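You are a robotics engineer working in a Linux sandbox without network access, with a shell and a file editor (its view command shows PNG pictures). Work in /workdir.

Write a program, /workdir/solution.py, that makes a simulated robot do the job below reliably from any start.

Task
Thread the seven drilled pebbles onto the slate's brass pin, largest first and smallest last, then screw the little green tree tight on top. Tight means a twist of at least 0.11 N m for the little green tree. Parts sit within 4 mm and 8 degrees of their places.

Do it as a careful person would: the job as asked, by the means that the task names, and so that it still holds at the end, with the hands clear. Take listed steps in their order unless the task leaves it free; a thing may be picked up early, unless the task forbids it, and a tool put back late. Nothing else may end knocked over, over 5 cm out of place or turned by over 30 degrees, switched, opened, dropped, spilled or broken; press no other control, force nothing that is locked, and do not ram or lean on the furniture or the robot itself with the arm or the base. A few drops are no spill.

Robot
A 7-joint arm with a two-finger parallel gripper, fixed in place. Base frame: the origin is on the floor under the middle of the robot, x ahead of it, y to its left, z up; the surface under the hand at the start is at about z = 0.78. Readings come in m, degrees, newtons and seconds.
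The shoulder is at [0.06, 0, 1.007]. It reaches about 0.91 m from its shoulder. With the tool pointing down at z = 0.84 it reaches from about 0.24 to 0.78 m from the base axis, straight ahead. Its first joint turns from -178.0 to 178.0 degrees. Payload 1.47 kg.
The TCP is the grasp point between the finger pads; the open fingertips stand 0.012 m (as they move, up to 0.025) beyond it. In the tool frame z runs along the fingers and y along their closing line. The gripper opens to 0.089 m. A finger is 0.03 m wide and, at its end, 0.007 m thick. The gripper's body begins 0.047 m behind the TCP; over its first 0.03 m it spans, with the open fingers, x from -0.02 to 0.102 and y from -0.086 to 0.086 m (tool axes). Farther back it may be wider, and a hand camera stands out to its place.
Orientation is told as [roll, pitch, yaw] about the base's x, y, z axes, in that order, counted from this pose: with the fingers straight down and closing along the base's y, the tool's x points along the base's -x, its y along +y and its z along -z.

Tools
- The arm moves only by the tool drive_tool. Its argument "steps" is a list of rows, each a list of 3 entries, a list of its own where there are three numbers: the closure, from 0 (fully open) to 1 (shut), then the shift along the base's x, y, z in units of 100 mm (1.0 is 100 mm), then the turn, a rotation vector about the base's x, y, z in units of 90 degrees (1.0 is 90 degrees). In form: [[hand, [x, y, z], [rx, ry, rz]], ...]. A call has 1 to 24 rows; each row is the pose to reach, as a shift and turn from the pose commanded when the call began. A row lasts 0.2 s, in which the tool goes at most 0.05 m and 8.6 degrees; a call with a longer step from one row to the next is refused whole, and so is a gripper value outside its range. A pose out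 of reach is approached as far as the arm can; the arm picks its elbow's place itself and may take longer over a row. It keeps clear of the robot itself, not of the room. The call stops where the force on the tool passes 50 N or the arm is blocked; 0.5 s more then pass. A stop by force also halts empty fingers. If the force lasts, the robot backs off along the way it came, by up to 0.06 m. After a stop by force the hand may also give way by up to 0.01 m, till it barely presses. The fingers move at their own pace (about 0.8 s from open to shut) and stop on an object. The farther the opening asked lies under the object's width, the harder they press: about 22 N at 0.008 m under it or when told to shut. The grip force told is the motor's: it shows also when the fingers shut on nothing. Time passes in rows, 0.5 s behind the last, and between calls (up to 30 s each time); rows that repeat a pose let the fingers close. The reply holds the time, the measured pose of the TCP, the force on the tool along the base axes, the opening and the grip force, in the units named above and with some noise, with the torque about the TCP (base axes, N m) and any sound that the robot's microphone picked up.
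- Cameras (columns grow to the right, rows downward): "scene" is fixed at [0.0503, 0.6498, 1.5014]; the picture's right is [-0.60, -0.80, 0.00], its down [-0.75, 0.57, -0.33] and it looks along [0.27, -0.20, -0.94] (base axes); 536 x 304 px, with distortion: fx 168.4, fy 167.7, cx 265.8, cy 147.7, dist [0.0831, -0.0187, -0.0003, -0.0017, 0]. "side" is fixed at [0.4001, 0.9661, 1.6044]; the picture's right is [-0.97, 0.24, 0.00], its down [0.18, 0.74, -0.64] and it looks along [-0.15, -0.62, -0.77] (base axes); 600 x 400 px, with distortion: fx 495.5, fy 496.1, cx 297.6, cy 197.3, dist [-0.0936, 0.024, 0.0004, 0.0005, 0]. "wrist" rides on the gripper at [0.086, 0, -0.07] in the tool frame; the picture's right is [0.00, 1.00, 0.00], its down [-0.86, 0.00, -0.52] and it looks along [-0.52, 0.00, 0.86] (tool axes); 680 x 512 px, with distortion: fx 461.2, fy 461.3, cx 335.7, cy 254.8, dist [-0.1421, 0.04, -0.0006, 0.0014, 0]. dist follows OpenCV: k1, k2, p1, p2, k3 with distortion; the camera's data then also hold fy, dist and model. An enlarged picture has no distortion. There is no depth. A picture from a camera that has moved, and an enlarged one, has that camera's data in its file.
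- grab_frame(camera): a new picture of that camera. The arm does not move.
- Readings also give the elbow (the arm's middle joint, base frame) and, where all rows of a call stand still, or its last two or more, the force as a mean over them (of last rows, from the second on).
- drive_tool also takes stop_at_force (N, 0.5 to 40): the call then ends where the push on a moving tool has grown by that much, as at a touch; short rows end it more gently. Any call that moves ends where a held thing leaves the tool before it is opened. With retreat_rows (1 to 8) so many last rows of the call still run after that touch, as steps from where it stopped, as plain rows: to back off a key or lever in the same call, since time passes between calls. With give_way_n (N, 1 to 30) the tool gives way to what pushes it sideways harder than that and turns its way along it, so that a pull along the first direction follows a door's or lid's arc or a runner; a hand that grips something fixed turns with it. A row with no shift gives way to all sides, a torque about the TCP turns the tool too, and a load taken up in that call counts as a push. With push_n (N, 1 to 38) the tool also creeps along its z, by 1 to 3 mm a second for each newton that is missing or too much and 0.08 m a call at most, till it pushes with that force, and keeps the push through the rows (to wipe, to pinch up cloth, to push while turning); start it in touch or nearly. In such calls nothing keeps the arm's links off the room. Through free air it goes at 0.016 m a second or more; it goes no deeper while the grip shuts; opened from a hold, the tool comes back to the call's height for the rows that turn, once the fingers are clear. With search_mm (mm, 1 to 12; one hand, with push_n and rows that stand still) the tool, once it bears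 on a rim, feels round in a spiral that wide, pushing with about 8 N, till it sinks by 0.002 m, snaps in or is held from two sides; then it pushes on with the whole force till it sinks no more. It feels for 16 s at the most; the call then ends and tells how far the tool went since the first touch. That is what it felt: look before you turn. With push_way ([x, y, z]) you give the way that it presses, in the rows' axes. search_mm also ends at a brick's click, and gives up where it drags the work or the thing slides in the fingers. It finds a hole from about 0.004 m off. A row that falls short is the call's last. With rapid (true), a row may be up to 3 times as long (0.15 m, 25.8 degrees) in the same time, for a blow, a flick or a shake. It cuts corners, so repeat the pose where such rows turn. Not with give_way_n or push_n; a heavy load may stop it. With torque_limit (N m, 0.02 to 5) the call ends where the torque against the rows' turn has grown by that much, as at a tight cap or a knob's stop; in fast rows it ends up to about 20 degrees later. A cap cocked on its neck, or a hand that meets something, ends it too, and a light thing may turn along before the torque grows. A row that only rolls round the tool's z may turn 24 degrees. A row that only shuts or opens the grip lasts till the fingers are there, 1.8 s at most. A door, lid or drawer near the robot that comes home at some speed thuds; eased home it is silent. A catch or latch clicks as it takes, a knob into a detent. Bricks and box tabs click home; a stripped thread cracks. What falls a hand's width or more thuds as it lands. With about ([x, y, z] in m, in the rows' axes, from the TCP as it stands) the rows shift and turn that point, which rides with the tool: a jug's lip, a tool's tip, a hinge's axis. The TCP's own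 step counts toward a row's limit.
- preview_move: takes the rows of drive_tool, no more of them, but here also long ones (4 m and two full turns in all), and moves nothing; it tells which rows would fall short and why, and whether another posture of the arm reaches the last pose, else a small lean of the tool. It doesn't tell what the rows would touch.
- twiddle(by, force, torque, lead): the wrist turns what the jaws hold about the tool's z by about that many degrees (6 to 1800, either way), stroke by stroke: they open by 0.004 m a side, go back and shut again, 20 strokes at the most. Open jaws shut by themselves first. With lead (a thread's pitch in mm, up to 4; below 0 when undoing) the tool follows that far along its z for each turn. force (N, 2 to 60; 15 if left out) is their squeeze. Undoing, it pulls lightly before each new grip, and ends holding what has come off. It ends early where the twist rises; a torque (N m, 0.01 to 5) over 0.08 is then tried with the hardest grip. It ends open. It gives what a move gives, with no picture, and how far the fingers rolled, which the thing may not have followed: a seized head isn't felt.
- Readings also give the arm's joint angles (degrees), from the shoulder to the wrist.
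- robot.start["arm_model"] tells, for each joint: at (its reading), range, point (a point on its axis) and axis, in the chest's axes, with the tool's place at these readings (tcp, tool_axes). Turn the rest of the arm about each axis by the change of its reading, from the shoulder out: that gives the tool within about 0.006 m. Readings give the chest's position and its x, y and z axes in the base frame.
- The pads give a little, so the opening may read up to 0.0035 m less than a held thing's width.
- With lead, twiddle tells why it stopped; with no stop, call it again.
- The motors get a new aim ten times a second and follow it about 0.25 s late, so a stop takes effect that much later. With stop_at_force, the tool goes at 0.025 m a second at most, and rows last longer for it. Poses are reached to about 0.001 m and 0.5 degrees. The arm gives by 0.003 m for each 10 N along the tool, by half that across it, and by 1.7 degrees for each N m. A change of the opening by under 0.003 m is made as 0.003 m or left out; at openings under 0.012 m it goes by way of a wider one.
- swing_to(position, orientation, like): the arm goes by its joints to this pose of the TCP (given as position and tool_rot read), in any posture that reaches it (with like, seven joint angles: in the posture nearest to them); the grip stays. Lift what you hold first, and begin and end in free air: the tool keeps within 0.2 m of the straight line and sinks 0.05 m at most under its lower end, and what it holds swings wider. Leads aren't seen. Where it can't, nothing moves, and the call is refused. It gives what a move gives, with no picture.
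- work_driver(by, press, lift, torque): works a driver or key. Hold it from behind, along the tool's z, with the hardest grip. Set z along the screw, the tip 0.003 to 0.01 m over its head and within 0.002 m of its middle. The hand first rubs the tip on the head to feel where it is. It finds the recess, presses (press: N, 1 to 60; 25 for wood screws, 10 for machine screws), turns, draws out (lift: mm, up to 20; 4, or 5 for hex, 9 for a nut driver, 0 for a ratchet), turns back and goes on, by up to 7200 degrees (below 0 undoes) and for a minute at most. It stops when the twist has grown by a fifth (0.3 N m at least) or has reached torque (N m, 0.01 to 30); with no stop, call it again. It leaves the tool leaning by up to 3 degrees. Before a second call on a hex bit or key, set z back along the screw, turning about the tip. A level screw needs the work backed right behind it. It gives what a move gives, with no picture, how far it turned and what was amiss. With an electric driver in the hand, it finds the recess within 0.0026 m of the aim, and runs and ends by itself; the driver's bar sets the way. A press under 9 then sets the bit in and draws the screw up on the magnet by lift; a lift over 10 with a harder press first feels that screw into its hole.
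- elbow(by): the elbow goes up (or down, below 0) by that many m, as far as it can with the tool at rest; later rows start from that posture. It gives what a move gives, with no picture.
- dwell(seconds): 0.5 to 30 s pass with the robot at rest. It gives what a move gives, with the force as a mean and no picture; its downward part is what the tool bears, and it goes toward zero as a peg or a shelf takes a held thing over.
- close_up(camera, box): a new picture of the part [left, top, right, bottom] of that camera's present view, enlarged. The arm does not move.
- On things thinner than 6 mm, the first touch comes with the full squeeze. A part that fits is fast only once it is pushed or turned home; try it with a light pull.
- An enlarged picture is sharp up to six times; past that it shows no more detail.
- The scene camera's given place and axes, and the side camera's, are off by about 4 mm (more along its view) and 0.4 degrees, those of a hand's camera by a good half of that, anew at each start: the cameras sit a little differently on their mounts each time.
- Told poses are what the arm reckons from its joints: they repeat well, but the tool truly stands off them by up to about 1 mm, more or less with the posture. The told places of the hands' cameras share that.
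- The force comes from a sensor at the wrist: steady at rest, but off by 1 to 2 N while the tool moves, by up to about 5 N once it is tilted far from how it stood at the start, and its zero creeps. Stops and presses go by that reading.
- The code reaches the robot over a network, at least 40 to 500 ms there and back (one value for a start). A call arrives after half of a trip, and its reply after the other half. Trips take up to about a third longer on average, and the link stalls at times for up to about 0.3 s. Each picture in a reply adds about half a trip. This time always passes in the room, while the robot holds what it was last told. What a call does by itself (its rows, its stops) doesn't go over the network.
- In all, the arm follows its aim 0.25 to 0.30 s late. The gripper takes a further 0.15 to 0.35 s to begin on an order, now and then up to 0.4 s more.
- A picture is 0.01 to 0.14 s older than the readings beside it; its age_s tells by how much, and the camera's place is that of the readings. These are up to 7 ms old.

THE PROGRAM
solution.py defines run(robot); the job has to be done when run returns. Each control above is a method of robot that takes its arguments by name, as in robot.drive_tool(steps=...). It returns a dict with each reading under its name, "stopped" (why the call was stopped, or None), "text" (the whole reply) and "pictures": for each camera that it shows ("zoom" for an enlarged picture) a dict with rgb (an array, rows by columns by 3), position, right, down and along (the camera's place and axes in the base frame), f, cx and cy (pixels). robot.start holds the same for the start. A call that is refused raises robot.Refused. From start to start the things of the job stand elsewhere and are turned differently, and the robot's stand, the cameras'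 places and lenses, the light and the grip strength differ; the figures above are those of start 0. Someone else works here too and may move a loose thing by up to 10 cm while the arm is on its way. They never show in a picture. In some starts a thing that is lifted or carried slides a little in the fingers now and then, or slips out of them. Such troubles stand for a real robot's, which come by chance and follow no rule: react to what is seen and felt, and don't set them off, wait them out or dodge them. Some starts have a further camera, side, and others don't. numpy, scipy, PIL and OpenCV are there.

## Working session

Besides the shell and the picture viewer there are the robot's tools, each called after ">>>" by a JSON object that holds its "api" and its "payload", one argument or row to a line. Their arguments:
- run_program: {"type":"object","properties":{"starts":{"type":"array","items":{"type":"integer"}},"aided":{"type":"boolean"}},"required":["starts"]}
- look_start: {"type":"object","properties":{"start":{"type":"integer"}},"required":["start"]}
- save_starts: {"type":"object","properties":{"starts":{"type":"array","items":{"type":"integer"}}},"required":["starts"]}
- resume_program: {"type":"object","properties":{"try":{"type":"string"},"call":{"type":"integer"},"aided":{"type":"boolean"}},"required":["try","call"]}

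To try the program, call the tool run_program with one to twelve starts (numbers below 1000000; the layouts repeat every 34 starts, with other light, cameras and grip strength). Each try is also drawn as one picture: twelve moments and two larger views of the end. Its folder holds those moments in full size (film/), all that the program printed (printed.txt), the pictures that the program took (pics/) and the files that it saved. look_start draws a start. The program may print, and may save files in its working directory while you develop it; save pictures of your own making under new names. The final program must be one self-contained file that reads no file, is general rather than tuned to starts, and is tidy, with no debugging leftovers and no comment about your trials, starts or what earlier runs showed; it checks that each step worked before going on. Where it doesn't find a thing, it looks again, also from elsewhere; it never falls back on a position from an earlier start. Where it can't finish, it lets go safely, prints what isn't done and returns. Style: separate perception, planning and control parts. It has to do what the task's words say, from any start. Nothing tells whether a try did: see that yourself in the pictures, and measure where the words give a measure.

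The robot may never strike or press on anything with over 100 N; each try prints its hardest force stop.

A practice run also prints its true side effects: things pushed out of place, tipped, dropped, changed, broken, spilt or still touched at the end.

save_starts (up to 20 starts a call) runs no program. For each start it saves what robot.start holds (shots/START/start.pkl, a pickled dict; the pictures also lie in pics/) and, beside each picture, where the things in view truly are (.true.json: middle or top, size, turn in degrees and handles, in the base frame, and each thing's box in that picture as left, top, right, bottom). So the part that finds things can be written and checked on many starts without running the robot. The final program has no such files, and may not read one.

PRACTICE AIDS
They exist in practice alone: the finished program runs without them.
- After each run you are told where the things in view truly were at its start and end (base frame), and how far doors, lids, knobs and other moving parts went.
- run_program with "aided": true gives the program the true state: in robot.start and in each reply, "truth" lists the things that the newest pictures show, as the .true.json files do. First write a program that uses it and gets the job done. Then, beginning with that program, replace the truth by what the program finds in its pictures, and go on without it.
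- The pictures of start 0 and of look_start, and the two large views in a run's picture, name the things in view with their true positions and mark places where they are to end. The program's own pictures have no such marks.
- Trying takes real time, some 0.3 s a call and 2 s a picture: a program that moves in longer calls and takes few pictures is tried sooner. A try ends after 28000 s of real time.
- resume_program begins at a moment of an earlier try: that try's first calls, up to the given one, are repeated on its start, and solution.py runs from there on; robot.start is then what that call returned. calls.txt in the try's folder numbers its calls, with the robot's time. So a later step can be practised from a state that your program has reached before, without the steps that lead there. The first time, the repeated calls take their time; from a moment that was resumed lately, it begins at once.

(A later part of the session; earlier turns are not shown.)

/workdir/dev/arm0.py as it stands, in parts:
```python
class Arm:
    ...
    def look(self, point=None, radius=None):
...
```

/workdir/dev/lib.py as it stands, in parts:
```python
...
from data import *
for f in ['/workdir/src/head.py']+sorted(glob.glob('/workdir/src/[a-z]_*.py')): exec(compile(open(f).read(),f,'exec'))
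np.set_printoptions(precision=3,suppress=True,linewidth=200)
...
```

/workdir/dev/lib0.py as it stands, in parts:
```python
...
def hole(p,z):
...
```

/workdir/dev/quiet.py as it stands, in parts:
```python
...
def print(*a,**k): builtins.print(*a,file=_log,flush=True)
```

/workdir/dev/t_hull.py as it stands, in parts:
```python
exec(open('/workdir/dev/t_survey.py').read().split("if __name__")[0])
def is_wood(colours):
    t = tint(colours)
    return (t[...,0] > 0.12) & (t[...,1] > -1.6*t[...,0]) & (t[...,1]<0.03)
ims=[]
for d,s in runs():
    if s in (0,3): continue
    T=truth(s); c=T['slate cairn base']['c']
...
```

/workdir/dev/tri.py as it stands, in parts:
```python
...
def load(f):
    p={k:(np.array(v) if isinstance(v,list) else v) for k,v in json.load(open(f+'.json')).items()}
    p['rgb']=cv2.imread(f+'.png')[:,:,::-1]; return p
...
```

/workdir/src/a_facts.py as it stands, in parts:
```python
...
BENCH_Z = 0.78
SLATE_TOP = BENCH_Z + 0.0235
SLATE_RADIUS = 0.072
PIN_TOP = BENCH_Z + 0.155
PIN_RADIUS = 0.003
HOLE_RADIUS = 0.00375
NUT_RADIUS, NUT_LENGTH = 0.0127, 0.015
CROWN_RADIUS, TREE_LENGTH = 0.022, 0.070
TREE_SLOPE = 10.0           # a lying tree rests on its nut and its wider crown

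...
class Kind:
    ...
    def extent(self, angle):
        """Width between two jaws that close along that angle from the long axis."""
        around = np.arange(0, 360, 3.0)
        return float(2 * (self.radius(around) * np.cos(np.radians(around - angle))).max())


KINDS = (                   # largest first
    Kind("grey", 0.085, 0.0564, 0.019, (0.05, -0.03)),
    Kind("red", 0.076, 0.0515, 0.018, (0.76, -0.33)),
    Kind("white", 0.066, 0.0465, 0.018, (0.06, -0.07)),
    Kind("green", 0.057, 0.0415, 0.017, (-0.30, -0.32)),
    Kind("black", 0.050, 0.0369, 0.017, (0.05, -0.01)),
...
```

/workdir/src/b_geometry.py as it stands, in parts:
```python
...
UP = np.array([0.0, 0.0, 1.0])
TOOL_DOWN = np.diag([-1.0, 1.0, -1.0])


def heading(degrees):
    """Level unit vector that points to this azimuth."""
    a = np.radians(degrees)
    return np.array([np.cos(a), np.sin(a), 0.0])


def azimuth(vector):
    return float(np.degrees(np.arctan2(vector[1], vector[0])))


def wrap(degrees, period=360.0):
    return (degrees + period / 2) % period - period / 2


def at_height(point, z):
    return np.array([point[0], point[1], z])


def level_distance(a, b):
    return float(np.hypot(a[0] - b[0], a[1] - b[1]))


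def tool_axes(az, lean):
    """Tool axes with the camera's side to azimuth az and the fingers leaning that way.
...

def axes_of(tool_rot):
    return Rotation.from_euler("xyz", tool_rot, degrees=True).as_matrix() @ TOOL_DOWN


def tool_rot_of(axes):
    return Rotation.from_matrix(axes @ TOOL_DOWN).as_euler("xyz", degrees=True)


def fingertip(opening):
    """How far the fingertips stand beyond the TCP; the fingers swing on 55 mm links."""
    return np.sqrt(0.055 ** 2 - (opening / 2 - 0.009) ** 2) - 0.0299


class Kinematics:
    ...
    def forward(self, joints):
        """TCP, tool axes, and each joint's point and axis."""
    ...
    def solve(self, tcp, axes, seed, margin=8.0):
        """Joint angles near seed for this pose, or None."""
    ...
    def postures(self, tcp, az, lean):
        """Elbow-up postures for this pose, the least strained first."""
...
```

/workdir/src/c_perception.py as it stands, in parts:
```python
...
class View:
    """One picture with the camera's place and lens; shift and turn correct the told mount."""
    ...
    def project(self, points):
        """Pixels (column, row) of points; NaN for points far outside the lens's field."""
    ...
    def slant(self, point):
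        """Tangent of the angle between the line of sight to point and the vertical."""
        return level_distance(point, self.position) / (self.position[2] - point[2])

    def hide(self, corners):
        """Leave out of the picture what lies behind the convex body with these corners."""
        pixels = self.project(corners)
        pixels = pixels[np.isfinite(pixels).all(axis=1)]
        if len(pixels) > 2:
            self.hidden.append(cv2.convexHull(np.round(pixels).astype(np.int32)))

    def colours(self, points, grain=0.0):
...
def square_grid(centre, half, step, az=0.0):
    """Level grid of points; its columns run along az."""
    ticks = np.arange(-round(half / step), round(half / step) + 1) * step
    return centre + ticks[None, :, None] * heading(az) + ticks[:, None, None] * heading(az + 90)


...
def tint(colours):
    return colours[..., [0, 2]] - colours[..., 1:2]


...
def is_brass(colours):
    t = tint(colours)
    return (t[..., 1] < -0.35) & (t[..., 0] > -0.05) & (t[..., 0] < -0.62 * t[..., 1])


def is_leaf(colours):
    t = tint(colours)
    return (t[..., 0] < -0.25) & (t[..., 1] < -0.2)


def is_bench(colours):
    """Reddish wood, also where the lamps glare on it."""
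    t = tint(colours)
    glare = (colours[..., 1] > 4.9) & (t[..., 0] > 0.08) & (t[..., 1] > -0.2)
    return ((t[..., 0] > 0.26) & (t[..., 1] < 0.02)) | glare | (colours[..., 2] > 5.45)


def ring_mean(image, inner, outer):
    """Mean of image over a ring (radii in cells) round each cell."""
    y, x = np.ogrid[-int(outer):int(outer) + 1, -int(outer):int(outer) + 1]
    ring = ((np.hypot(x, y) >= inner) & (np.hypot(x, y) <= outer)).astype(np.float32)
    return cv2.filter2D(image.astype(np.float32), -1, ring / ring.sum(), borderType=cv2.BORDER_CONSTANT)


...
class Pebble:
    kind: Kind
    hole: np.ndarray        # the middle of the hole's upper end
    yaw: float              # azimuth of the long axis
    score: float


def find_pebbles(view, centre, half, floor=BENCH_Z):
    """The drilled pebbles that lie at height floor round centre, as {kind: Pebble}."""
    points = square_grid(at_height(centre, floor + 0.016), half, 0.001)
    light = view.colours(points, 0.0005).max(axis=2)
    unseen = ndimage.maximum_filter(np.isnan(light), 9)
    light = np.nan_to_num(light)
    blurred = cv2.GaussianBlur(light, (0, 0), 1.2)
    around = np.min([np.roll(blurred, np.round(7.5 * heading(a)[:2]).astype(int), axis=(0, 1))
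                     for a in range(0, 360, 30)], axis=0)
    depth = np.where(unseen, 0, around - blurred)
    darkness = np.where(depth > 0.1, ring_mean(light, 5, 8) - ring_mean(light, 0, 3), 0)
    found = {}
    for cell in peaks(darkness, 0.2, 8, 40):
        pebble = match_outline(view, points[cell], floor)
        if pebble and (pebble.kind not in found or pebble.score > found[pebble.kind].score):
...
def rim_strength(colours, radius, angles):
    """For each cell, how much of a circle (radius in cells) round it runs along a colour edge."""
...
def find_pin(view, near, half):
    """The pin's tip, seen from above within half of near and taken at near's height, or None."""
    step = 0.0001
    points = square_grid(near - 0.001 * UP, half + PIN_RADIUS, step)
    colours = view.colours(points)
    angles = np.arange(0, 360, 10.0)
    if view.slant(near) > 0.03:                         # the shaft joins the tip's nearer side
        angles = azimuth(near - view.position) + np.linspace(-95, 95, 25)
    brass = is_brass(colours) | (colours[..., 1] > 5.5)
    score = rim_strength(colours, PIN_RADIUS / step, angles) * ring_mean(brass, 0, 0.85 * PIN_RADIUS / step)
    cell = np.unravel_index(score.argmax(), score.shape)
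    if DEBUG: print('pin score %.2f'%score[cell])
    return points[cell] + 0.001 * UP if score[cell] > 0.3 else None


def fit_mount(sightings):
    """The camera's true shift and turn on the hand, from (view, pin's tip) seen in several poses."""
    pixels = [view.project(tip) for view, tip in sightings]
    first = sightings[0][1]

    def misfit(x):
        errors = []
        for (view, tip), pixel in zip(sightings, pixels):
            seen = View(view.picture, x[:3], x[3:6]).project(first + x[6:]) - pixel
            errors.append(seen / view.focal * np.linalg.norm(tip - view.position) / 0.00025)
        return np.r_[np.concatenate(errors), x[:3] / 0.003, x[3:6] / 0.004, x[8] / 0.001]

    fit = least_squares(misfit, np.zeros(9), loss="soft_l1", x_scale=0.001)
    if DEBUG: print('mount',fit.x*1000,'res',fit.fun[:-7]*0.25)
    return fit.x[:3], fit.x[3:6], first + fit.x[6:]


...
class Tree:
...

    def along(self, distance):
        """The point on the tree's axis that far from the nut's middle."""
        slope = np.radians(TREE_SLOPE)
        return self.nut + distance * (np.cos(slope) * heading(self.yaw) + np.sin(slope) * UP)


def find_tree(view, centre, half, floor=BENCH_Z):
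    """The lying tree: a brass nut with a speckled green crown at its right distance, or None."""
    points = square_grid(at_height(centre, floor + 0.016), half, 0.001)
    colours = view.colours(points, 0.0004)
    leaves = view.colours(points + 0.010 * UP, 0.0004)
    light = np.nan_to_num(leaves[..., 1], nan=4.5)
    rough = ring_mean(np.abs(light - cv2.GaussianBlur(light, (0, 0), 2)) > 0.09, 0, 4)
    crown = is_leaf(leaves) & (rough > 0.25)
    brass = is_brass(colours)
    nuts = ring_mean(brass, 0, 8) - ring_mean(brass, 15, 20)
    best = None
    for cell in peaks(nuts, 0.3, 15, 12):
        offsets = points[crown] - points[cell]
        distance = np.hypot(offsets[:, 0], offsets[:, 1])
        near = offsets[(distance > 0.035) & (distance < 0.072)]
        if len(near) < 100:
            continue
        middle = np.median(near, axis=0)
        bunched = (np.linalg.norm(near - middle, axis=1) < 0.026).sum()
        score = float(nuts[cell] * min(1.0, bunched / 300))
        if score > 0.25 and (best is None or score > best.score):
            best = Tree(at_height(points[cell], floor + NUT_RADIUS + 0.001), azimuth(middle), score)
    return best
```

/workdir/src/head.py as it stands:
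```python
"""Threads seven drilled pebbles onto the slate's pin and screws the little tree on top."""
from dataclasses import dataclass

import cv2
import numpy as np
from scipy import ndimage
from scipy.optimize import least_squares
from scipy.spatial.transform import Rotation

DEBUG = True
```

View /workdir/dev/a.jpg

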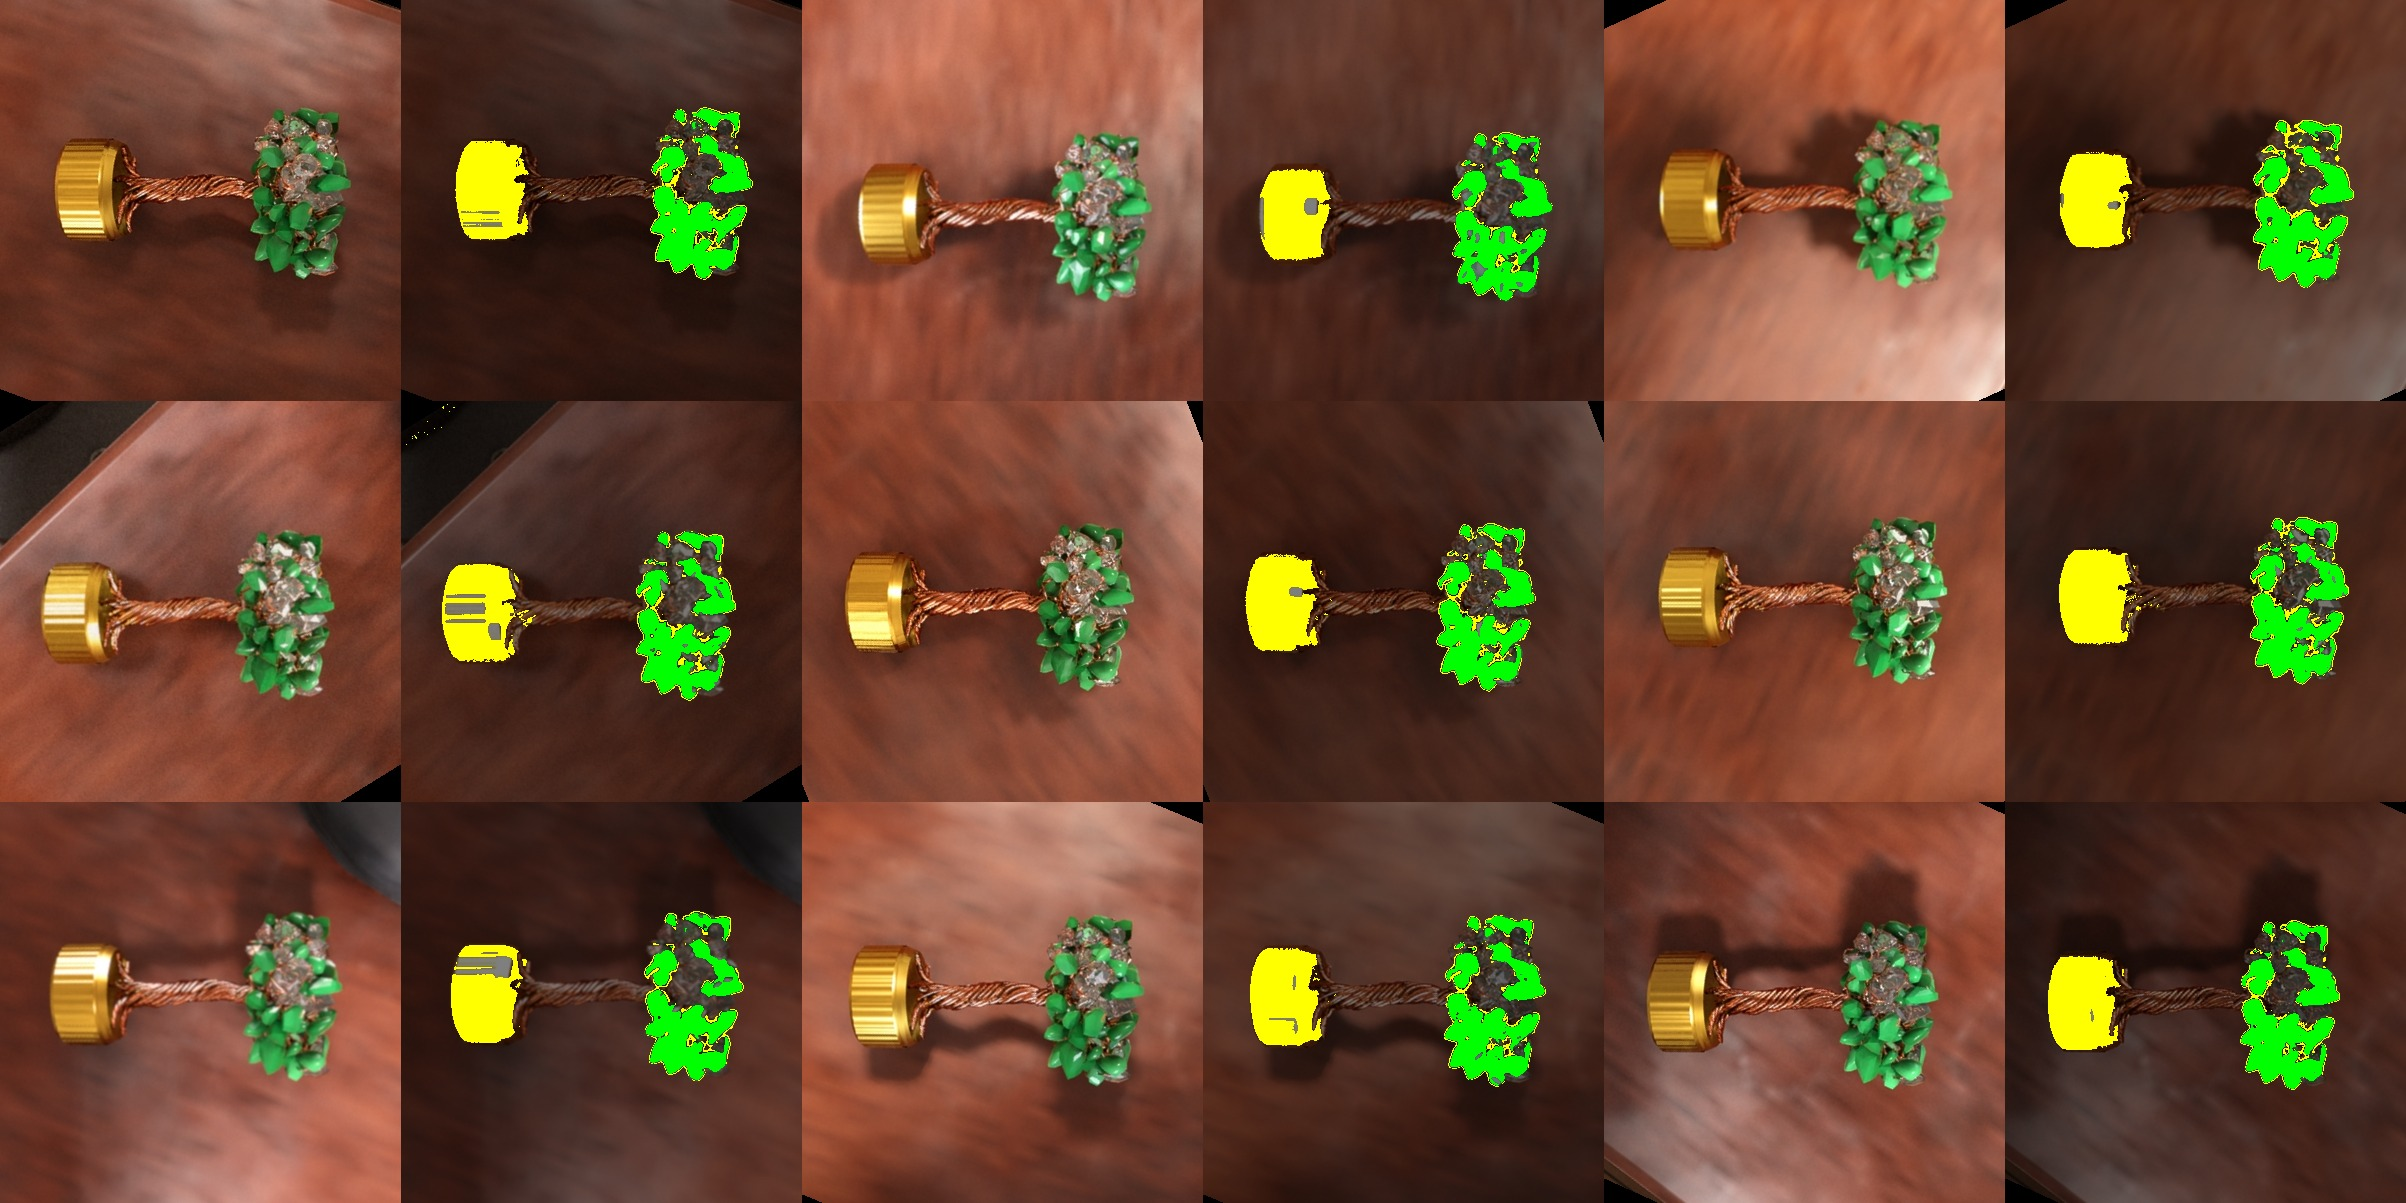

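```bash
cd /workdir && python3 - <<'EOF'
import re
s=open('src/head.py').read().replace("\nDEBUG = True\n","")
open('src/head.py','w').write(s)
s=open('src/a_facts.py').read()
s=s.replace("PIN_TOP = BENCH_Z + 0.155","PIN_TOP = BENCH_Z + 0.1545")
s=s.replace("CROWN_RADIUS, TREE_LENGTH = 0.022, 0.070\n","CROWN_RADIUS, CROWN_AT = 0.022, 0.0515     # the crown's middle lies that far from the nut's\nTREE_LENGTH = 0.070\nNUT_ENTRY = 0.0065          # the nut slides that far onto the pin before its thread takes\n")
open('src/a_facts.py','w').write(s)
s=open('src/b_geometry.py').read()
s=s.replace('TOOL_DOWN = np.diag([-1.0, 1.0, -1.0])\n','TOOL_DOWN = np.diag([-1.0, 1.0, -1.0])\nFULL_OPENING = 0.0887\n')
s=s.replace('''def axes_of(tool_rot):''','''def attitude_of(axes):
    """Azimuth and lean of tool axes, as tool_axes takes them."""
    az = azimuth([-axes[1, 1], axes[0, 1]])
    return az, float(np.degrees(np.arctan2(axes[:, 2] @ heading(az), -axes[2, 2])))


def axes_of(tool_rot):''')
open('src/b_geometry.py','w').write(s)
s=open('src/c_perception.py').read()
s=s.replace("    if DEBUG: print('pin score %.2f'%score[cell])\n","    dbg('   pin score %.2f' % score[cell], points[cell], 'slant %.2f' % view.slant(near))\n")
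s=s.replace("    if DEBUG: print('mount',fit.x*1000,'res',fit.fun[:-7]*0.25)\n","    dbg('   mount', fit.x * 1000, 'res', fit.fun[:-7] * 0.25)\n")
s=s[:s.index('def is_bench')]+'''def is_wood(colours):
    t = tint(colours)
    return (t[..., 0] > 0.17) & (t[..., 1] > -1.6 * t[..., 0]) & (t[..., 1] < 0.03)


'''+s[s.index('def ring_mean'):]
s=s.replace('''    def hide(self, corners):
        """Leave out of the picture what lies behind the convex body with these corners."""
        pixels = self.project(corners)
        pixels = pixels[np.isfinite(pixels).all(axis=1)]
        if len(pixels) > 2:
            self.hidden.append(cv2.convexHull(np.round(pixels).astype(np.int32)))
''','''    def hide_hand(self, tcp, axes, opening):
        """Leaves the fingers and the palm out of the picture."""
        inner, tip = opening / 2 - 0.002, fingertip(opening) + 0.003
        finger = [(inner, tip), (inner + 0.013, tip), (inner, -0.04), (inner + 0.032, -0.04)]
        bodies = [[(x, side * y, z) for x in (-0.018, 0.018) for y, z in finger] for side in (1, -1)]
        bodies.append([(x, y, z) for x in (-0.03, 0.03) for y in (-0.05, 0.05) for z in (-0.046, -0.06)])
        for corners in bodies:
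            pixels = self.project(tcp + np.array(corners) @ axes.T)
            pixels = pixels[np.isfinite(pixels).all(axis=1)]
            if len(pixels) > 2:
                self.hidden.append(cv2.convexHull(np.round(pixels).astype(np.int32)))
''')
s=s.replace('''    score: float


def find_pebbles''','''    score: float

    @property
    def place(self):
        return self.hole

    @property
    def floor(self):
        return self.hole[2] - self.kind.height + 0.001

    def columns(self):
        """Upright cylinders (x, y, top, radius) that cover it."""
        reach = (self.kind.length - self.kind.width) / 2 * heading(self.yaw)
        return [(*(self.hole + share * reach), self.kind.width / 2) for share in (-1, 0, 1)]


def find_pebbles''')
s=s.replace('''    def along(self, distance):''','''    @property
    def place(self):
        return self.along(CROWN_AT / 2)

    @property
    def floor(self):
        return self.nut[2] - NUT_RADIUS - 0.001

    def columns(self):
        """Upright cylinders (x, y, top, radius) that cover it."""
        return [(*(self.along(distance) + radius * UP), radius) for distance, radius
                in ((0, NUT_RADIUS), (CROWN_AT / 2, 0.006), (CROWN_AT, CROWN_RADIUS))]

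    def along(self, distance):''')
s=s.replace('''            best = Tree(at_height(points[cell], floor + NUT_RADIUS + 0.001), azimuth(middle), score)
    return best
''','''            best = Tree(at_height(points[cell], floor + NUT_RADIUS + 0.001), azimuth(middle), score)
    return best and centre_tree(view, best)


def centre_tree(view, tree):
    """The tree with its nut in the middle of the brass outline and its axis through the crown's middle."""
    points = square_grid(tree.nut, 0.028, 0.0004)
    brass = ndimage.binary_opening(is_brass(view.colours(points, 0.0002)), np.ones((4, 4)))
    blobs, count = ndimage.label(ndimage.binary_closing(brass, np.ones((6, 6))))
    if not count:
        return tree
    nut = blobs == 1 + np.bincount(blobs.ravel())[1:].argmax()
    moments = cv2.moments(cv2.convexHull(points[nut][:, :2].astype(np.float32) * 1000))
    middle = np.array([moments["m10"], moments["m01"], 0]) / max(moments["m00"], 1) / 1000 + tree.nut[2] * UP
    points = square_grid(tree.along(CROWN_AT), 0.032, 0.0004, tree.yaw)
    leaves = points[is_leaf(view.colours(points, 0.0002))]
    if moments["m00"] < 250 or len(leaves) < 200:
        return tree
    aside = np.percentile((leaves - middle) @ heading(tree.yaw + 90), (0.5, 99.5)).mean()
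    return Tree(middle, tree.yaw + float(np.degrees(aside / CROWN_AT)), tree.score)


def find_hole(view, near):
    """The middle of the held pebble's hole, seen from straight above, or None."""
    step = 0.00015
    points = square_grid(near, 0.022, step)
    colours = view.colours(points)
    score = rim_strength(colours, HOLE_RADIUS / step, np.arange(0, 360, 10.0))
    cell = np.unravel_index(score.argmax(), score.shape)
    dbg('   hole score %.2f' % score[cell], (points[cell] - near) * 1000)
    return points[cell] if score[cell] > 0.25 else None


def find_held_nut(view, near, az):
    """The middle of the held nut's lower end, from the part of its rim that the crown leaves in view."""
    step = 0.0002
    points = square_grid(near, 0.012 + NUT_RADIUS, step, az)
    colours = view.colours(points)
    score = rim_strength(colours, NUT_RADIUS / step, np.linspace(130, 230, 21))[len(points) // 2]
    dbg('   nut score %.2f' % score.max(), (points[len(points) // 2, score.argmax()] - near) @ heading(az) * 1000)
    return near


class Ground:
    """A map of the bench from many views: where there is wood, and how near the clutter is."""
    STEP, HALF = 0.005, 1.1

    def __init__(self, shoulder):
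        self.points = square_grid(at_height(shoulder, BENCH_Z), self.HALF, self.STEP)
        self.seen = np.zeros(self.points.shape[:2], int)
        self.wood = np.zeros_like(self.seen)
        self.room = np.ones(self.seen.shape)
        self.beyond_stand = np.linalg.norm(self.points[..., :2] - shoulder[:2], axis=2) > 0.56

    def add(self, view):
        colours = view.colours(self.points, 0.002)
        self.seen += np.isfinite(colours[..., 0])
        self.wood += is_wood(colours)

    def mark_clutter(self, columns):
        """Clutter is every sizeable patch that isn't wood, apart from the known things' columns."""
        patches = (2 * self.wood < self.seen) & self.beyond_stand
        for x, y, _, radius in columns:
            patches &= np.hypot(self.points[..., 0] - x, self.points[..., 1] - y) > radius + 0.014
        patches = ndimage.binary_opening(patches, np.ones((5, 5)))
        if patches.any():
            self.room = ndimage.distance_transform_edt(~patches) * self.STEP

    def room_at(self, points):
        """Level distance from each point to the nearest clutter."""
        cells = np.round((np.atleast_2d(points)[:, :2] - self.points[0, 0, :2]) / self.STEP).astype(int)
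        cells = np.clip(cells, 0, len(self.room) - 1)
        return self.room[cells[:, 1], cells[:, 0]]


class Scene:
    """What is known of the job's things."""

    def __init__(self, shoulder):
        self.ground = Ground(shoulder)
        self.loose = {}             # name: Pebble or Tree, for what lies about
        self.last_seen = {}         # name: place, kept when a thing is lost
        self.stacked = []           # the kinds on the pin, from the bottom up
        self.tree_on_pin = False
        self.pin = None
        self.bench_places = []      # where things have lain, so there is bench

    def wanted(self):
        """Names of the things that are not on the pin yet."""
        return [kind.name for kind in KINDS if kind not in self.stacked] + ([] if self.tree_on_pin else [TREE])

    def find(self, view, centre, half, floor=BENCH_Z):
        """The wanted things that this view shows, by name."""
        found = {kind.name: pebble for kind, pebble in find_pebbles(view, centre, half, floor).items()}
        found[TREE] = find_tree(view, centre, half, floor)
        return {name: found[name] for name in self.wanted() if found.get(name)}

    def keep(self, name, thing):
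        self.loose[name], self.last_seen[name] = thing, thing.place

    def level(self):
        """Height of the stack's top."""
        return SLATE_TOP + sum(kind.height for kind in self.stacked)

    def top(self):
        """Height of the tallest of the job's things."""
        return self.pin[2] + (TREE_LENGTH if self.tree_on_pin else 0)

    def cairn_columns(self):
        x, y, _ = self.pin
        tops = SLATE_TOP + np.cumsum([kind.height for kind in self.stacked])
        return ([(x, y, SLATE_TOP - 0.003, SLATE_RADIUS - 0.006), (x, y, self.pin[2], PIN_RADIUS + 0.004)]
                + [(x, y, top, kind.length / 2) for top, kind in zip(tops, self.stacked)])

    def loose_columns(self, but=None):
        return [column for name, thing in self.loose.items() if name != but for column in thing.columns()]
''')
open('src/c_perception.py','w').write(s)
s=open('src/a_facts.py').read()
s=s.replace("TREE_SLOPE = 10.0 ",'TREE = "tree"\nTREE_SLOPE = 10.0 ')
open('src/a_facts.py','w').write(s)
EOF
cat > src/d_planning.py <<'EOF'


# ---------------------------------------------------------------- planning

THREAD_LEAN = 49.0      # the camera looks down the held pebble's hole; the pin passes between it and the palm
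NUT_IN_HAND = np.array([-0.009, 0.0, 0.0145])
JAW_ROOM = 0.016        # the jaws come down that much wider than the thing
HEADROOM = 0.025        # the hand travels that high over the tallest of the job's things


@dataclass
class Pose:
    tcp: np.ndarray
    az: float
    lean: float

    @property
    def axes(self):
        return tool_axes(self.az, self.lean)

    def at(self, z):
        return Pose(at_height(self.tcp, z), self.az, self.lean)


def pose_with(offset, point, az, lean):
    """The pose that brings a point of the hand (offset, in the tool frame) to point."""
    return Pose(point - tool_axes(az, lean) @ offset, az, lean)


@dataclass
class Grasp:
    pose: Pose
    width: float
    fits_pin: bool          # False where the thing can only be taken to a handier place
    joints: np.ndarray = None   # the posture at travelling height

    @property
    def opening(self):
        return min(FULL_OPENING, self.width + JAW_ROOM)


def hand_spheres(opening):
    """Spheres (x, y, z, radius in the tool frame) that cover the hand."""
    half, tip = opening / 2, fingertip(opening)
    one_side = [(x, half + 0.004, tip - back, 0.005) for x in (-0.011, 0, 0.011) for back in (0.004, 0.016, 0.028)]
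    one_side += [(0, half + 0.010, tip - 0.038, 0.015), (0, half + 0.026, -0.05, 0.017),
                 (0, half / 2 + 0.035, -0.075, 0.02), (0.004, 0.02, -0.072, 0.028),
                 (-0.044, 0.012, -0.094, 0.016), (-0.044, 0.012, -0.112, 0.016)]
    middle = [(0, 0, -0.11, 0.04), (0, 0, -0.15, 0.042), (0, 0, -0.195, 0.046), (0, 0, -0.245, 0.056),
              (0.055, 0, -0.10, 0.016), (0.094, 0, -0.083, 0.025)]
    return np.array(middle + [(x, side * y, z, r) for x, y, z, r in one_side for side in (1, -1)])


def lowest(tcp, axes, spheres):
    return float((tcp[2] + spheres[:, :3] @ axes[2] - spheres[:, 3]).min())


def pebble_grasp(pebble, az, lean):
    """The pads' lower corners just clear the floor, and the pads hold the pebble's girth at its middle."""
    width = pebble.kind.extent(az + 90 - pebble.yaw)
    slope, girth = np.radians(max(abs(lean), 0.1)), pebble.kind.height / 2 - 0.001
    behind = girth * np.tan(slope)
    ahead = min(girth / np.tan(slope), 0.03 / np.cos(slope) - behind)
    side = 1 if lean >= 0 else -1
    corner = at_height(pebble.hole, pebble.floor + 0.0015) - side * (ahead - behind) / 2 * heading(az)
    pose = pose_with(np.array([-0.015 * side, 0, fingertip(width) - 0.0005]), corner, az, lean)
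    return Grasp(pose, width, lean == THREAD_LEAN)


def pebble_grasps(pebble):
    """Ways to take a pebble, each with a cost."""
    for lean, cost in ((THREAD_LEAN, 0), (25, 5), (0, 5), (-20, 5.5)):
        for turn in (0, 180) + ((90, 270) if pebble.kind.length < 0.08 else ()):
            for skew in (0,) if turn % 180 else (0, -8, 8):
                yield cost + 1.5 * bool(turn % 180) + 0.6 * bool(skew), pebble_grasp(pebble, pebble.yaw + turn + skew, lean)


def tree_grasps(tree):
    """Ways to take the tree by its nut, each with a cost; only with the crown ahead can it be turned upright."""
    for lean, cost in ((-10, 0), (-20, 0.7), (0, 1.0)):
        yield cost, Grasp(pose_with(NUT_IN_HAND, tree.nut, tree.yaw, lean), 2 * NUT_RADIUS, True)
    for turn, lean in ((0, -35), (0, 15), (180, -15), (180, 10), (180, 35)):
        pose = pose_with(np.array([0, 0, 0.0145 - 0.006 * abs(lean) / 35]), tree.nut, tree.yaw + turn, lean)
        yield 5, Grasp(pose, 2 * NUT_RADIUS, False)


class Planner:
    """Chooses grasps, postures and ways for the scene as it is known."""

    def __init__(self, kinematics, scene):
        self.kinematics, self.scene = kinematics, scene

    def travel_height(self, pose):
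        """Height of the TCP at which the hand, so turned, passes over all of the job's things."""
        return self.scene.top() + HEADROOM - lowest(np.zeros(3), pose.axes, hand_spheres(0.03))

    def crowding(self, pose, opening, columns):
        """Cost of the hand's nearness to things and clutter when it comes down to pose; infinite if it hits."""
        spheres = hand_spheres(opening)
        centres, radii = pose.tcp + spheres[:, :3] @ pose.axes.T, spheres[:, 3]
        gap = 1.0
        for x, y, top, radius in columns:
            aside = np.maximum(0, np.hypot(centres[:, 0] - x, centres[:, 1] - y) - radius)
            gap = min(gap, (np.hypot(aside, np.maximum(0, centres[:, 2] - top)) - radii).min())
        low = centres[:, 2] - radii < BENCH_Z + 0.145
        room = (self.scene.ground.room_at(centres) - radii)[low].min(initial=1.0)
        if gap < 0:
            return np.inf
        return 3 * max(0, 1 - gap / 0.012) ** 2 + 4 * max(0, 1 - room / 0.065) ** 2

    def reach_down(self, pose, joints):
        """(cost, posture at travelling height) of the best way to go straight down to pose and up again."""
        best = (np.inf, None)
        heights = np.linspace(pose.tcp[2], max(pose.tcp[2], self.travel_height(pose)), 4)[1:]
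        for posture in self.kinematics.postures(pose.tcp, pose.az, pose.lean)[:3]:
            strain = self.kinematics.strain(posture)
            for z in heights:
                posture = self.kinematics.solve(at_height(pose.tcp, z), pose.axes, posture)
                if posture is None:
                    break
                strain = max(strain, self.kinematics.strain(posture))
            else:
                cost = strain + np.abs(posture - joints).sum() / 600
                best = min(best, (cost, posture), key=lambda option: option[0])
        return best

    def cheapest(self, options, joints):
        """Of (cost, pose, result) options, the result that costs least with the arm's strain, and its posture."""
        best = (np.inf, None, None)
        for cost, pose, result in sorted(options, key=lambda option: option[0]):
            if cost >= best[0]:
                break
            strain, posture = self.reach_down(pose, joints)
            if cost + strain < best[0]:
                best = (cost + strain, result, posture)
        dbg('   cheapest %.2f' % best[0])
        return best[1:]

    def grasp(self, name, joints):
        """The best way to take a loose thing, or None."""
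        thing = self.scene.loose[name]
        columns = self.scene.cairn_columns() + self.scene.loose_columns(but=name)
        grasps = tree_grasps(thing) if name == TREE else pebble_grasps(thing)
        grasp, posture = self.cheapest([(cost + self.crowding(grasp.pose, grasp.opening, columns), grasp.pose, grasp)
                                        for cost, grasp in grasps], joints)
        return grasp and Grasp(grasp.pose, grasp.width, grasp.fits_pin, posture)

    def over_pin(self, offset, lean, z, opening, joints):
        """Pose and posture for lowering the hand's point offset down the pin to height z.

        The hand stays turned aside from the arm, whose wrist would otherwise stand straight.
        """
        pin = self.scene.pin
        poses = [pose_with(offset, at_height(pin, z), self.kinematics.radial(pin) + side * aside, lean)
                 for side in (1, -1) for aside in (35, 50, 65)]
        columns = self.scene.loose_columns()
        return self.cheapest([(self.crowding(pose, opening, columns), pose, pose) for pose in poses], joints)

    def set_down(self, grasp, joints):
        """Pose and posture that put the held thing on a free place, from which it is easily taken again."""
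        places = self.scene.bench_places
        columns = np.array(self.scene.cairn_columns() + self.scene.loose_columns())
        options = []
        for spot in ((a + b) / 2 for i, a in enumerate(places) for b in places[:i + 1]):
            room = min((np.hypot(*(columns[:, :2] - spot[:2]).T) - columns[:, 3]).min(),
                       self.scene.ground.room_at(spot)[0])
            awkward = (abs(level_distance(spot, self.kinematics.shoulder) - 0.52) / 0.12) ** 2
            for aside in (-40, 40) if room > 0.05 else ():
                pose = Pose(at_height(spot, grasp.pose.tcp[2]), self.kinematics.radial(spot) + aside, grasp.pose.lean)
                again = Pose(at_height(spot, BENCH_Z + 0.027), pose.az, THREAD_LEAN)
                cost = sum(self.crowding(each, grasp.opening, columns) for each in (pose, again))
                options.append((cost + awkward + 30 * max(0, 0.1 - room), pose, pose))
        return self.cheapest(options, joints)

    def strokes(self, z, sweep):
        """First pose and posture for strokes that turn the crown, at height z, clockwise by sweep."""
        middle = at_height(self.scene.pin, z)
        radial = self.kinematics.radial(middle)
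        best = (np.inf, None, None)
        for lean in (0, 12, 24):
            for posture in self.kinematics.postures(middle, radial, lean)[:1]:
                ends = [self.kinematics.solve(middle, tool_axes(radial + side * sweep / 2, lean), posture)
                        for side in (1, -1)]
                pose = Pose(middle, radial + sweep / 2, lean)
                over = pose.at(self.travel_height(pose))
                ends.append(None if ends[0] is None else self.kinematics.solve(over.tcp, over.axes, ends[0]))
                if all(end is not None for end in ends):
                    cost = max(map(self.kinematics.strain, ends)) + lean / 24
                    best = min(best, (cost, pose, ends[2]), key=lambda option: option[0])
        return best[1:]

    def route(self, start, goal, spheres, floor, stray, depth=3):
        """Postures to swing through, so that the hand stays over floor and within stray of the straight way."""
        poses = [self.kinematics.forward(start + share * (goal - start))[:2] for share in np.linspace(0, 1, 11)]
        places = np.array([tcp for tcp, _ in poses])
        lows = [lowest(tcp, axes, spheres) for tcp, axes in poses]
        off_line = np.linalg.norm(places - np.linspace(places[0], places[-1], 11), axis=1).max()
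        clear = min(lows) > min(floor, lows[0] - 0.003, lows[-1] - 0.003)
        sinks = min(places[0, 2], places[-1, 2]) - places[:, 2].min()
        if clear and off_line < stray and sinks < 0.035:
            return [goal]
        if depth == 0:
            return [goal] if clear else None
        halfway, axes = (places[0] + places[-1]) / 2, poses[5][1]
        for rise in (0.02, 0.08):
            point = halfway + max(0, floor + rise - lowest(halfway, axes, spheres)) * UP
            middle = self.kinematics.solve(point, axes, (start + goal) / 2)
            first = middle is not None and self.route(start, middle, spheres, floor, stray, depth - 1)
            second = first and self.route(middle, goal, spheres, floor, stray, depth - 1)
            if second:
                return first + second
        return None

    def hub(self, point):
        """A high, easy posture on this point's side of the robot."""
        radial = self.kinematics.radial(point)
        tcp = at_height(self.kinematics.shoulder, 1.08) + 0.48 * heading(radial)
        return self.kinematics.postures(tcp, radial, 15)[0]
EOF
cat > src/e_control.py <<'EOF'


# ---------------------------------------------------------------- control

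class Trouble(Exception):
    """A step didn't work; the job goes on from a fresh look."""


class Arm:
    """Moves the hand, and keeps the pose last commanded, from which drive_tool counts its rows."""

    def __init__(self, robot):
        self.robot = robot
        self.reading = robot.start
        self.closure = 0.0
        self.held = None            # the grasp, while there is a thing between the jaws
        self.tcp, self.axes = self.measured()

    def measured(self):
        return np.array(self.reading["position"]), axes_of(self.reading["tool_rot"])

    def point(self, offset):
        """Where a point of the hand (tool frame) is."""
        tcp, axes = self.measured()
        return tcp + axes @ offset

    def offset(self, point):
        """A point in the tool frame."""
        tcp, axes = self.measured()
        return axes.T @ (point - tcp)

    @property
    def pose(self):
        return Pose(self.tcp, *attitude_of(self.axes))

    @property
    def joints(self):
        return np.array(self.reading["joint angles"])

    @property
    def opening(self):
        return self.reading["opening"]

    @property
    def force(self):
        return np.array(self.reading.get("mean force", self.reading["wrist_force"]))

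    def check_hold(self):
        if self.held and self.opening < self.held.width - 0.012:
            self.held = None
            raise Trouble("it slipped out of the fingers")

    def drive(self, poses, **options):
        """Drives through (tcp, axes) poses; False if the robot stopped on the way."""
        for first in range(0, len(poses), 24):
            part = poses[first:first + 24]
            rows = [[self.closure, ((tcp - self.tcp) * 10).tolist(),
                     (Rotation.from_matrix(axes @ self.axes.T).as_rotvec(degrees=True) / 90).tolist()]
                    for tcp, axes in part]
            self.reading = self.robot.drive_tool(steps=rows, **options)
            dbg_move('drive', self.reading, options)
            short = bool(self.reading["stopped"]) or "out of reach" in self.reading["text"]
            self.tcp, self.axes = self.stopping_place([(self.tcp, self.axes)] + part) if short else part[-1]
            self.check_hold()
            if short:
                return False
        return True

    def stopping_place(self, poses):
        """The commanded pose after a stop: on the rows' line, as far along as the hand got."""
        tcp, axes = self.measured()
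        between = [(a + share * (b - a), Rotation.from_matrix(p + share * (q - p)).as_matrix())
                   for (a, p), (b, q) in zip(poses, poses[1:]) for share in np.linspace(0, 1, 21)]
        misses = [np.linalg.norm(a - tcp) + 0.05 * np.linalg.norm(p - axes) for a, p in between]
        return between[np.argmin(misses)] if min(misses) < 0.004 else (tcp, axes)

    def move(self, goal, step=0.04, turn=7.5, rest=1, **options):
        """Goes straight to a pose, or to a place of the TCP; False if the robot stopped on the way."""
        start = self.pose
        goal = goal if isinstance(goal, Pose) else Pose(goal, start.az, start.lean)
        swing, tip = wrap(goal.az - start.az), goal.lean - start.lean
        rows = int(max(1, np.ceil(np.linalg.norm(goal.tcp - start.tcp) / step), np.ceil(np.hypot(swing, tip) / turn)))
        poses = [(start.tcp + share * (goal.tcp - start.tcp), tool_axes(start.az + share * swing, start.lean + share * tip))
                 for share in np.arange(1, rows + 1) / rows]
        return self.drive(poses + poses[-1:] * rest, **options)

    def go(self, goal, **options):
        """Like move, where a stop on the way is a trouble."""
        if not self.move(goal, **options):
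            raise Trouble("the hand was stopped on its way")

    def settle(self, offset, point):
        """Brings a point of the hand (tool frame) to point, by the measured pose."""
        for _ in range(4):
            miss = point - self.point(offset)
            if np.hypot(*miss[:2]) < 0.0003 and abs(miss[2]) < 0.001:
                break
            self.go(self.tcp + miss, step=0.02, rest=2)

    def set_jaws(self, opening):
        """Sets the opening that the next rows ask for."""
        self.closure = float(np.clip(1 - opening / FULL_OPENING, 0, 1))

    def jaws(self, opening):
        self.set_jaws(opening)
        self.drive([(self.tcp, self.axes)] * 3)

    def feel(self):
        """Force and twist about the vertical at rest."""
        self.drive([(self.tcp, self.axes)] * 4)
        return self.force, self.reading["moment"][2]

    def swing(self, tcp, axes, joints):
        self.reading = self.robot.swing_to(position=tcp.tolist(), orientation=tool_rot_of(axes).tolist(),
                                           like=joints.tolist())
        dbg_move('swing', self.reading, np.round(joints))
        self.tcp, self.axes = self.measured() if self.reading["stopped"] else (tcp, axes)
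        self.check_hold()
        if self.reading["stopped"]:
            raise Trouble("the arm was stopped in a swing")


class Camera:
    """The wrist camera, with the correction of its mount."""

    def __init__(self, robot, arm):
        self.robot, self.arm = robot, arm
        self.lens = robot.start["pictures"]["wrist"]
        self.correction = (np.zeros(3), np.zeros(3))
        told, (_, axes) = View(self.lens), arm.measured()
        self.mount, self.mount_axes = arm.offset(told.position), axes.T @ told.axes

    def view(self, reply, name):
        self.arm.reading = reply
        self.arm.check_hold()
        view = View(reply["pictures"][name], *self.correction)
        view.hide_hand(*self.arm.measured(), self.arm.opening)
        dbg_view(view, reply)
        return view

    def whole(self):
        return self.view(self.robot.grab_frame(camera="wrist"), "wrist")

    def close_up(self, point, radius):
        """An enlarged view of what lies within radius of point."""
        right, down, along = (self.arm.measured()[1] @ self.mount_axes).T
        told = dict(self.lens, position=self.arm.point(self.mount), right=right, down=down, along=along)
        guess = View(told, *self.correction)
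        rows, columns = self.lens["rgb"].shape[:2]
        high = np.clip(guess.focal[0] * radius / ((point - guess.position) @ along), rows / 12, rows / 2)
        half = np.array([high * columns / rows, high])
        middle = np.clip(np.nan_to_num(guess.project(point)), half, np.array([columns, rows]) - half)
        box = [int(edge) for edge in (*(middle - half), *(middle + half))]
        return self.view(self.robot.close_up(camera="wrist", box=box), "zoom")
EOF
grep -n 'mean force' -r runs/016_start0/printed.txt runs/015_start0/printed.txt | head -3; python3 - <<'EOF'
import json
print(json.load(open('/workdir/runs/018_start5/pics/016_zoom.json')))
EOF
tail -5 runs/018_start5/calls.txt | cut -c1-200
```

```text
runs/016_start0/printed.txt:15:mean force: [-0.32, -0.28, -0.11]
runs/016_start0/printed.txt:31:mean force: [-0.22, -0.06, -0.03]
runs/016_start0/printed.txt:48:mean force: [-0.27, 0.0, 0.06]
{'position': [0.4889, 0.4563, 1.1859], 'right': [0.6621, -0.7494, 0.0018], 'down': [-0.7494, -0.6621, 0.0036], 'along': [-0.0014, -0.0038, -1.0], 'f': 2704.1, 'cx': -313.1, 'cy': 264.0, 'age_s': 0.049}
53 81.6 s drive_tool
54 84.3 s swing_to
55 85.6 s drive_tool
56 85.8 s close_up
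57 87.1 s drive_tool
```

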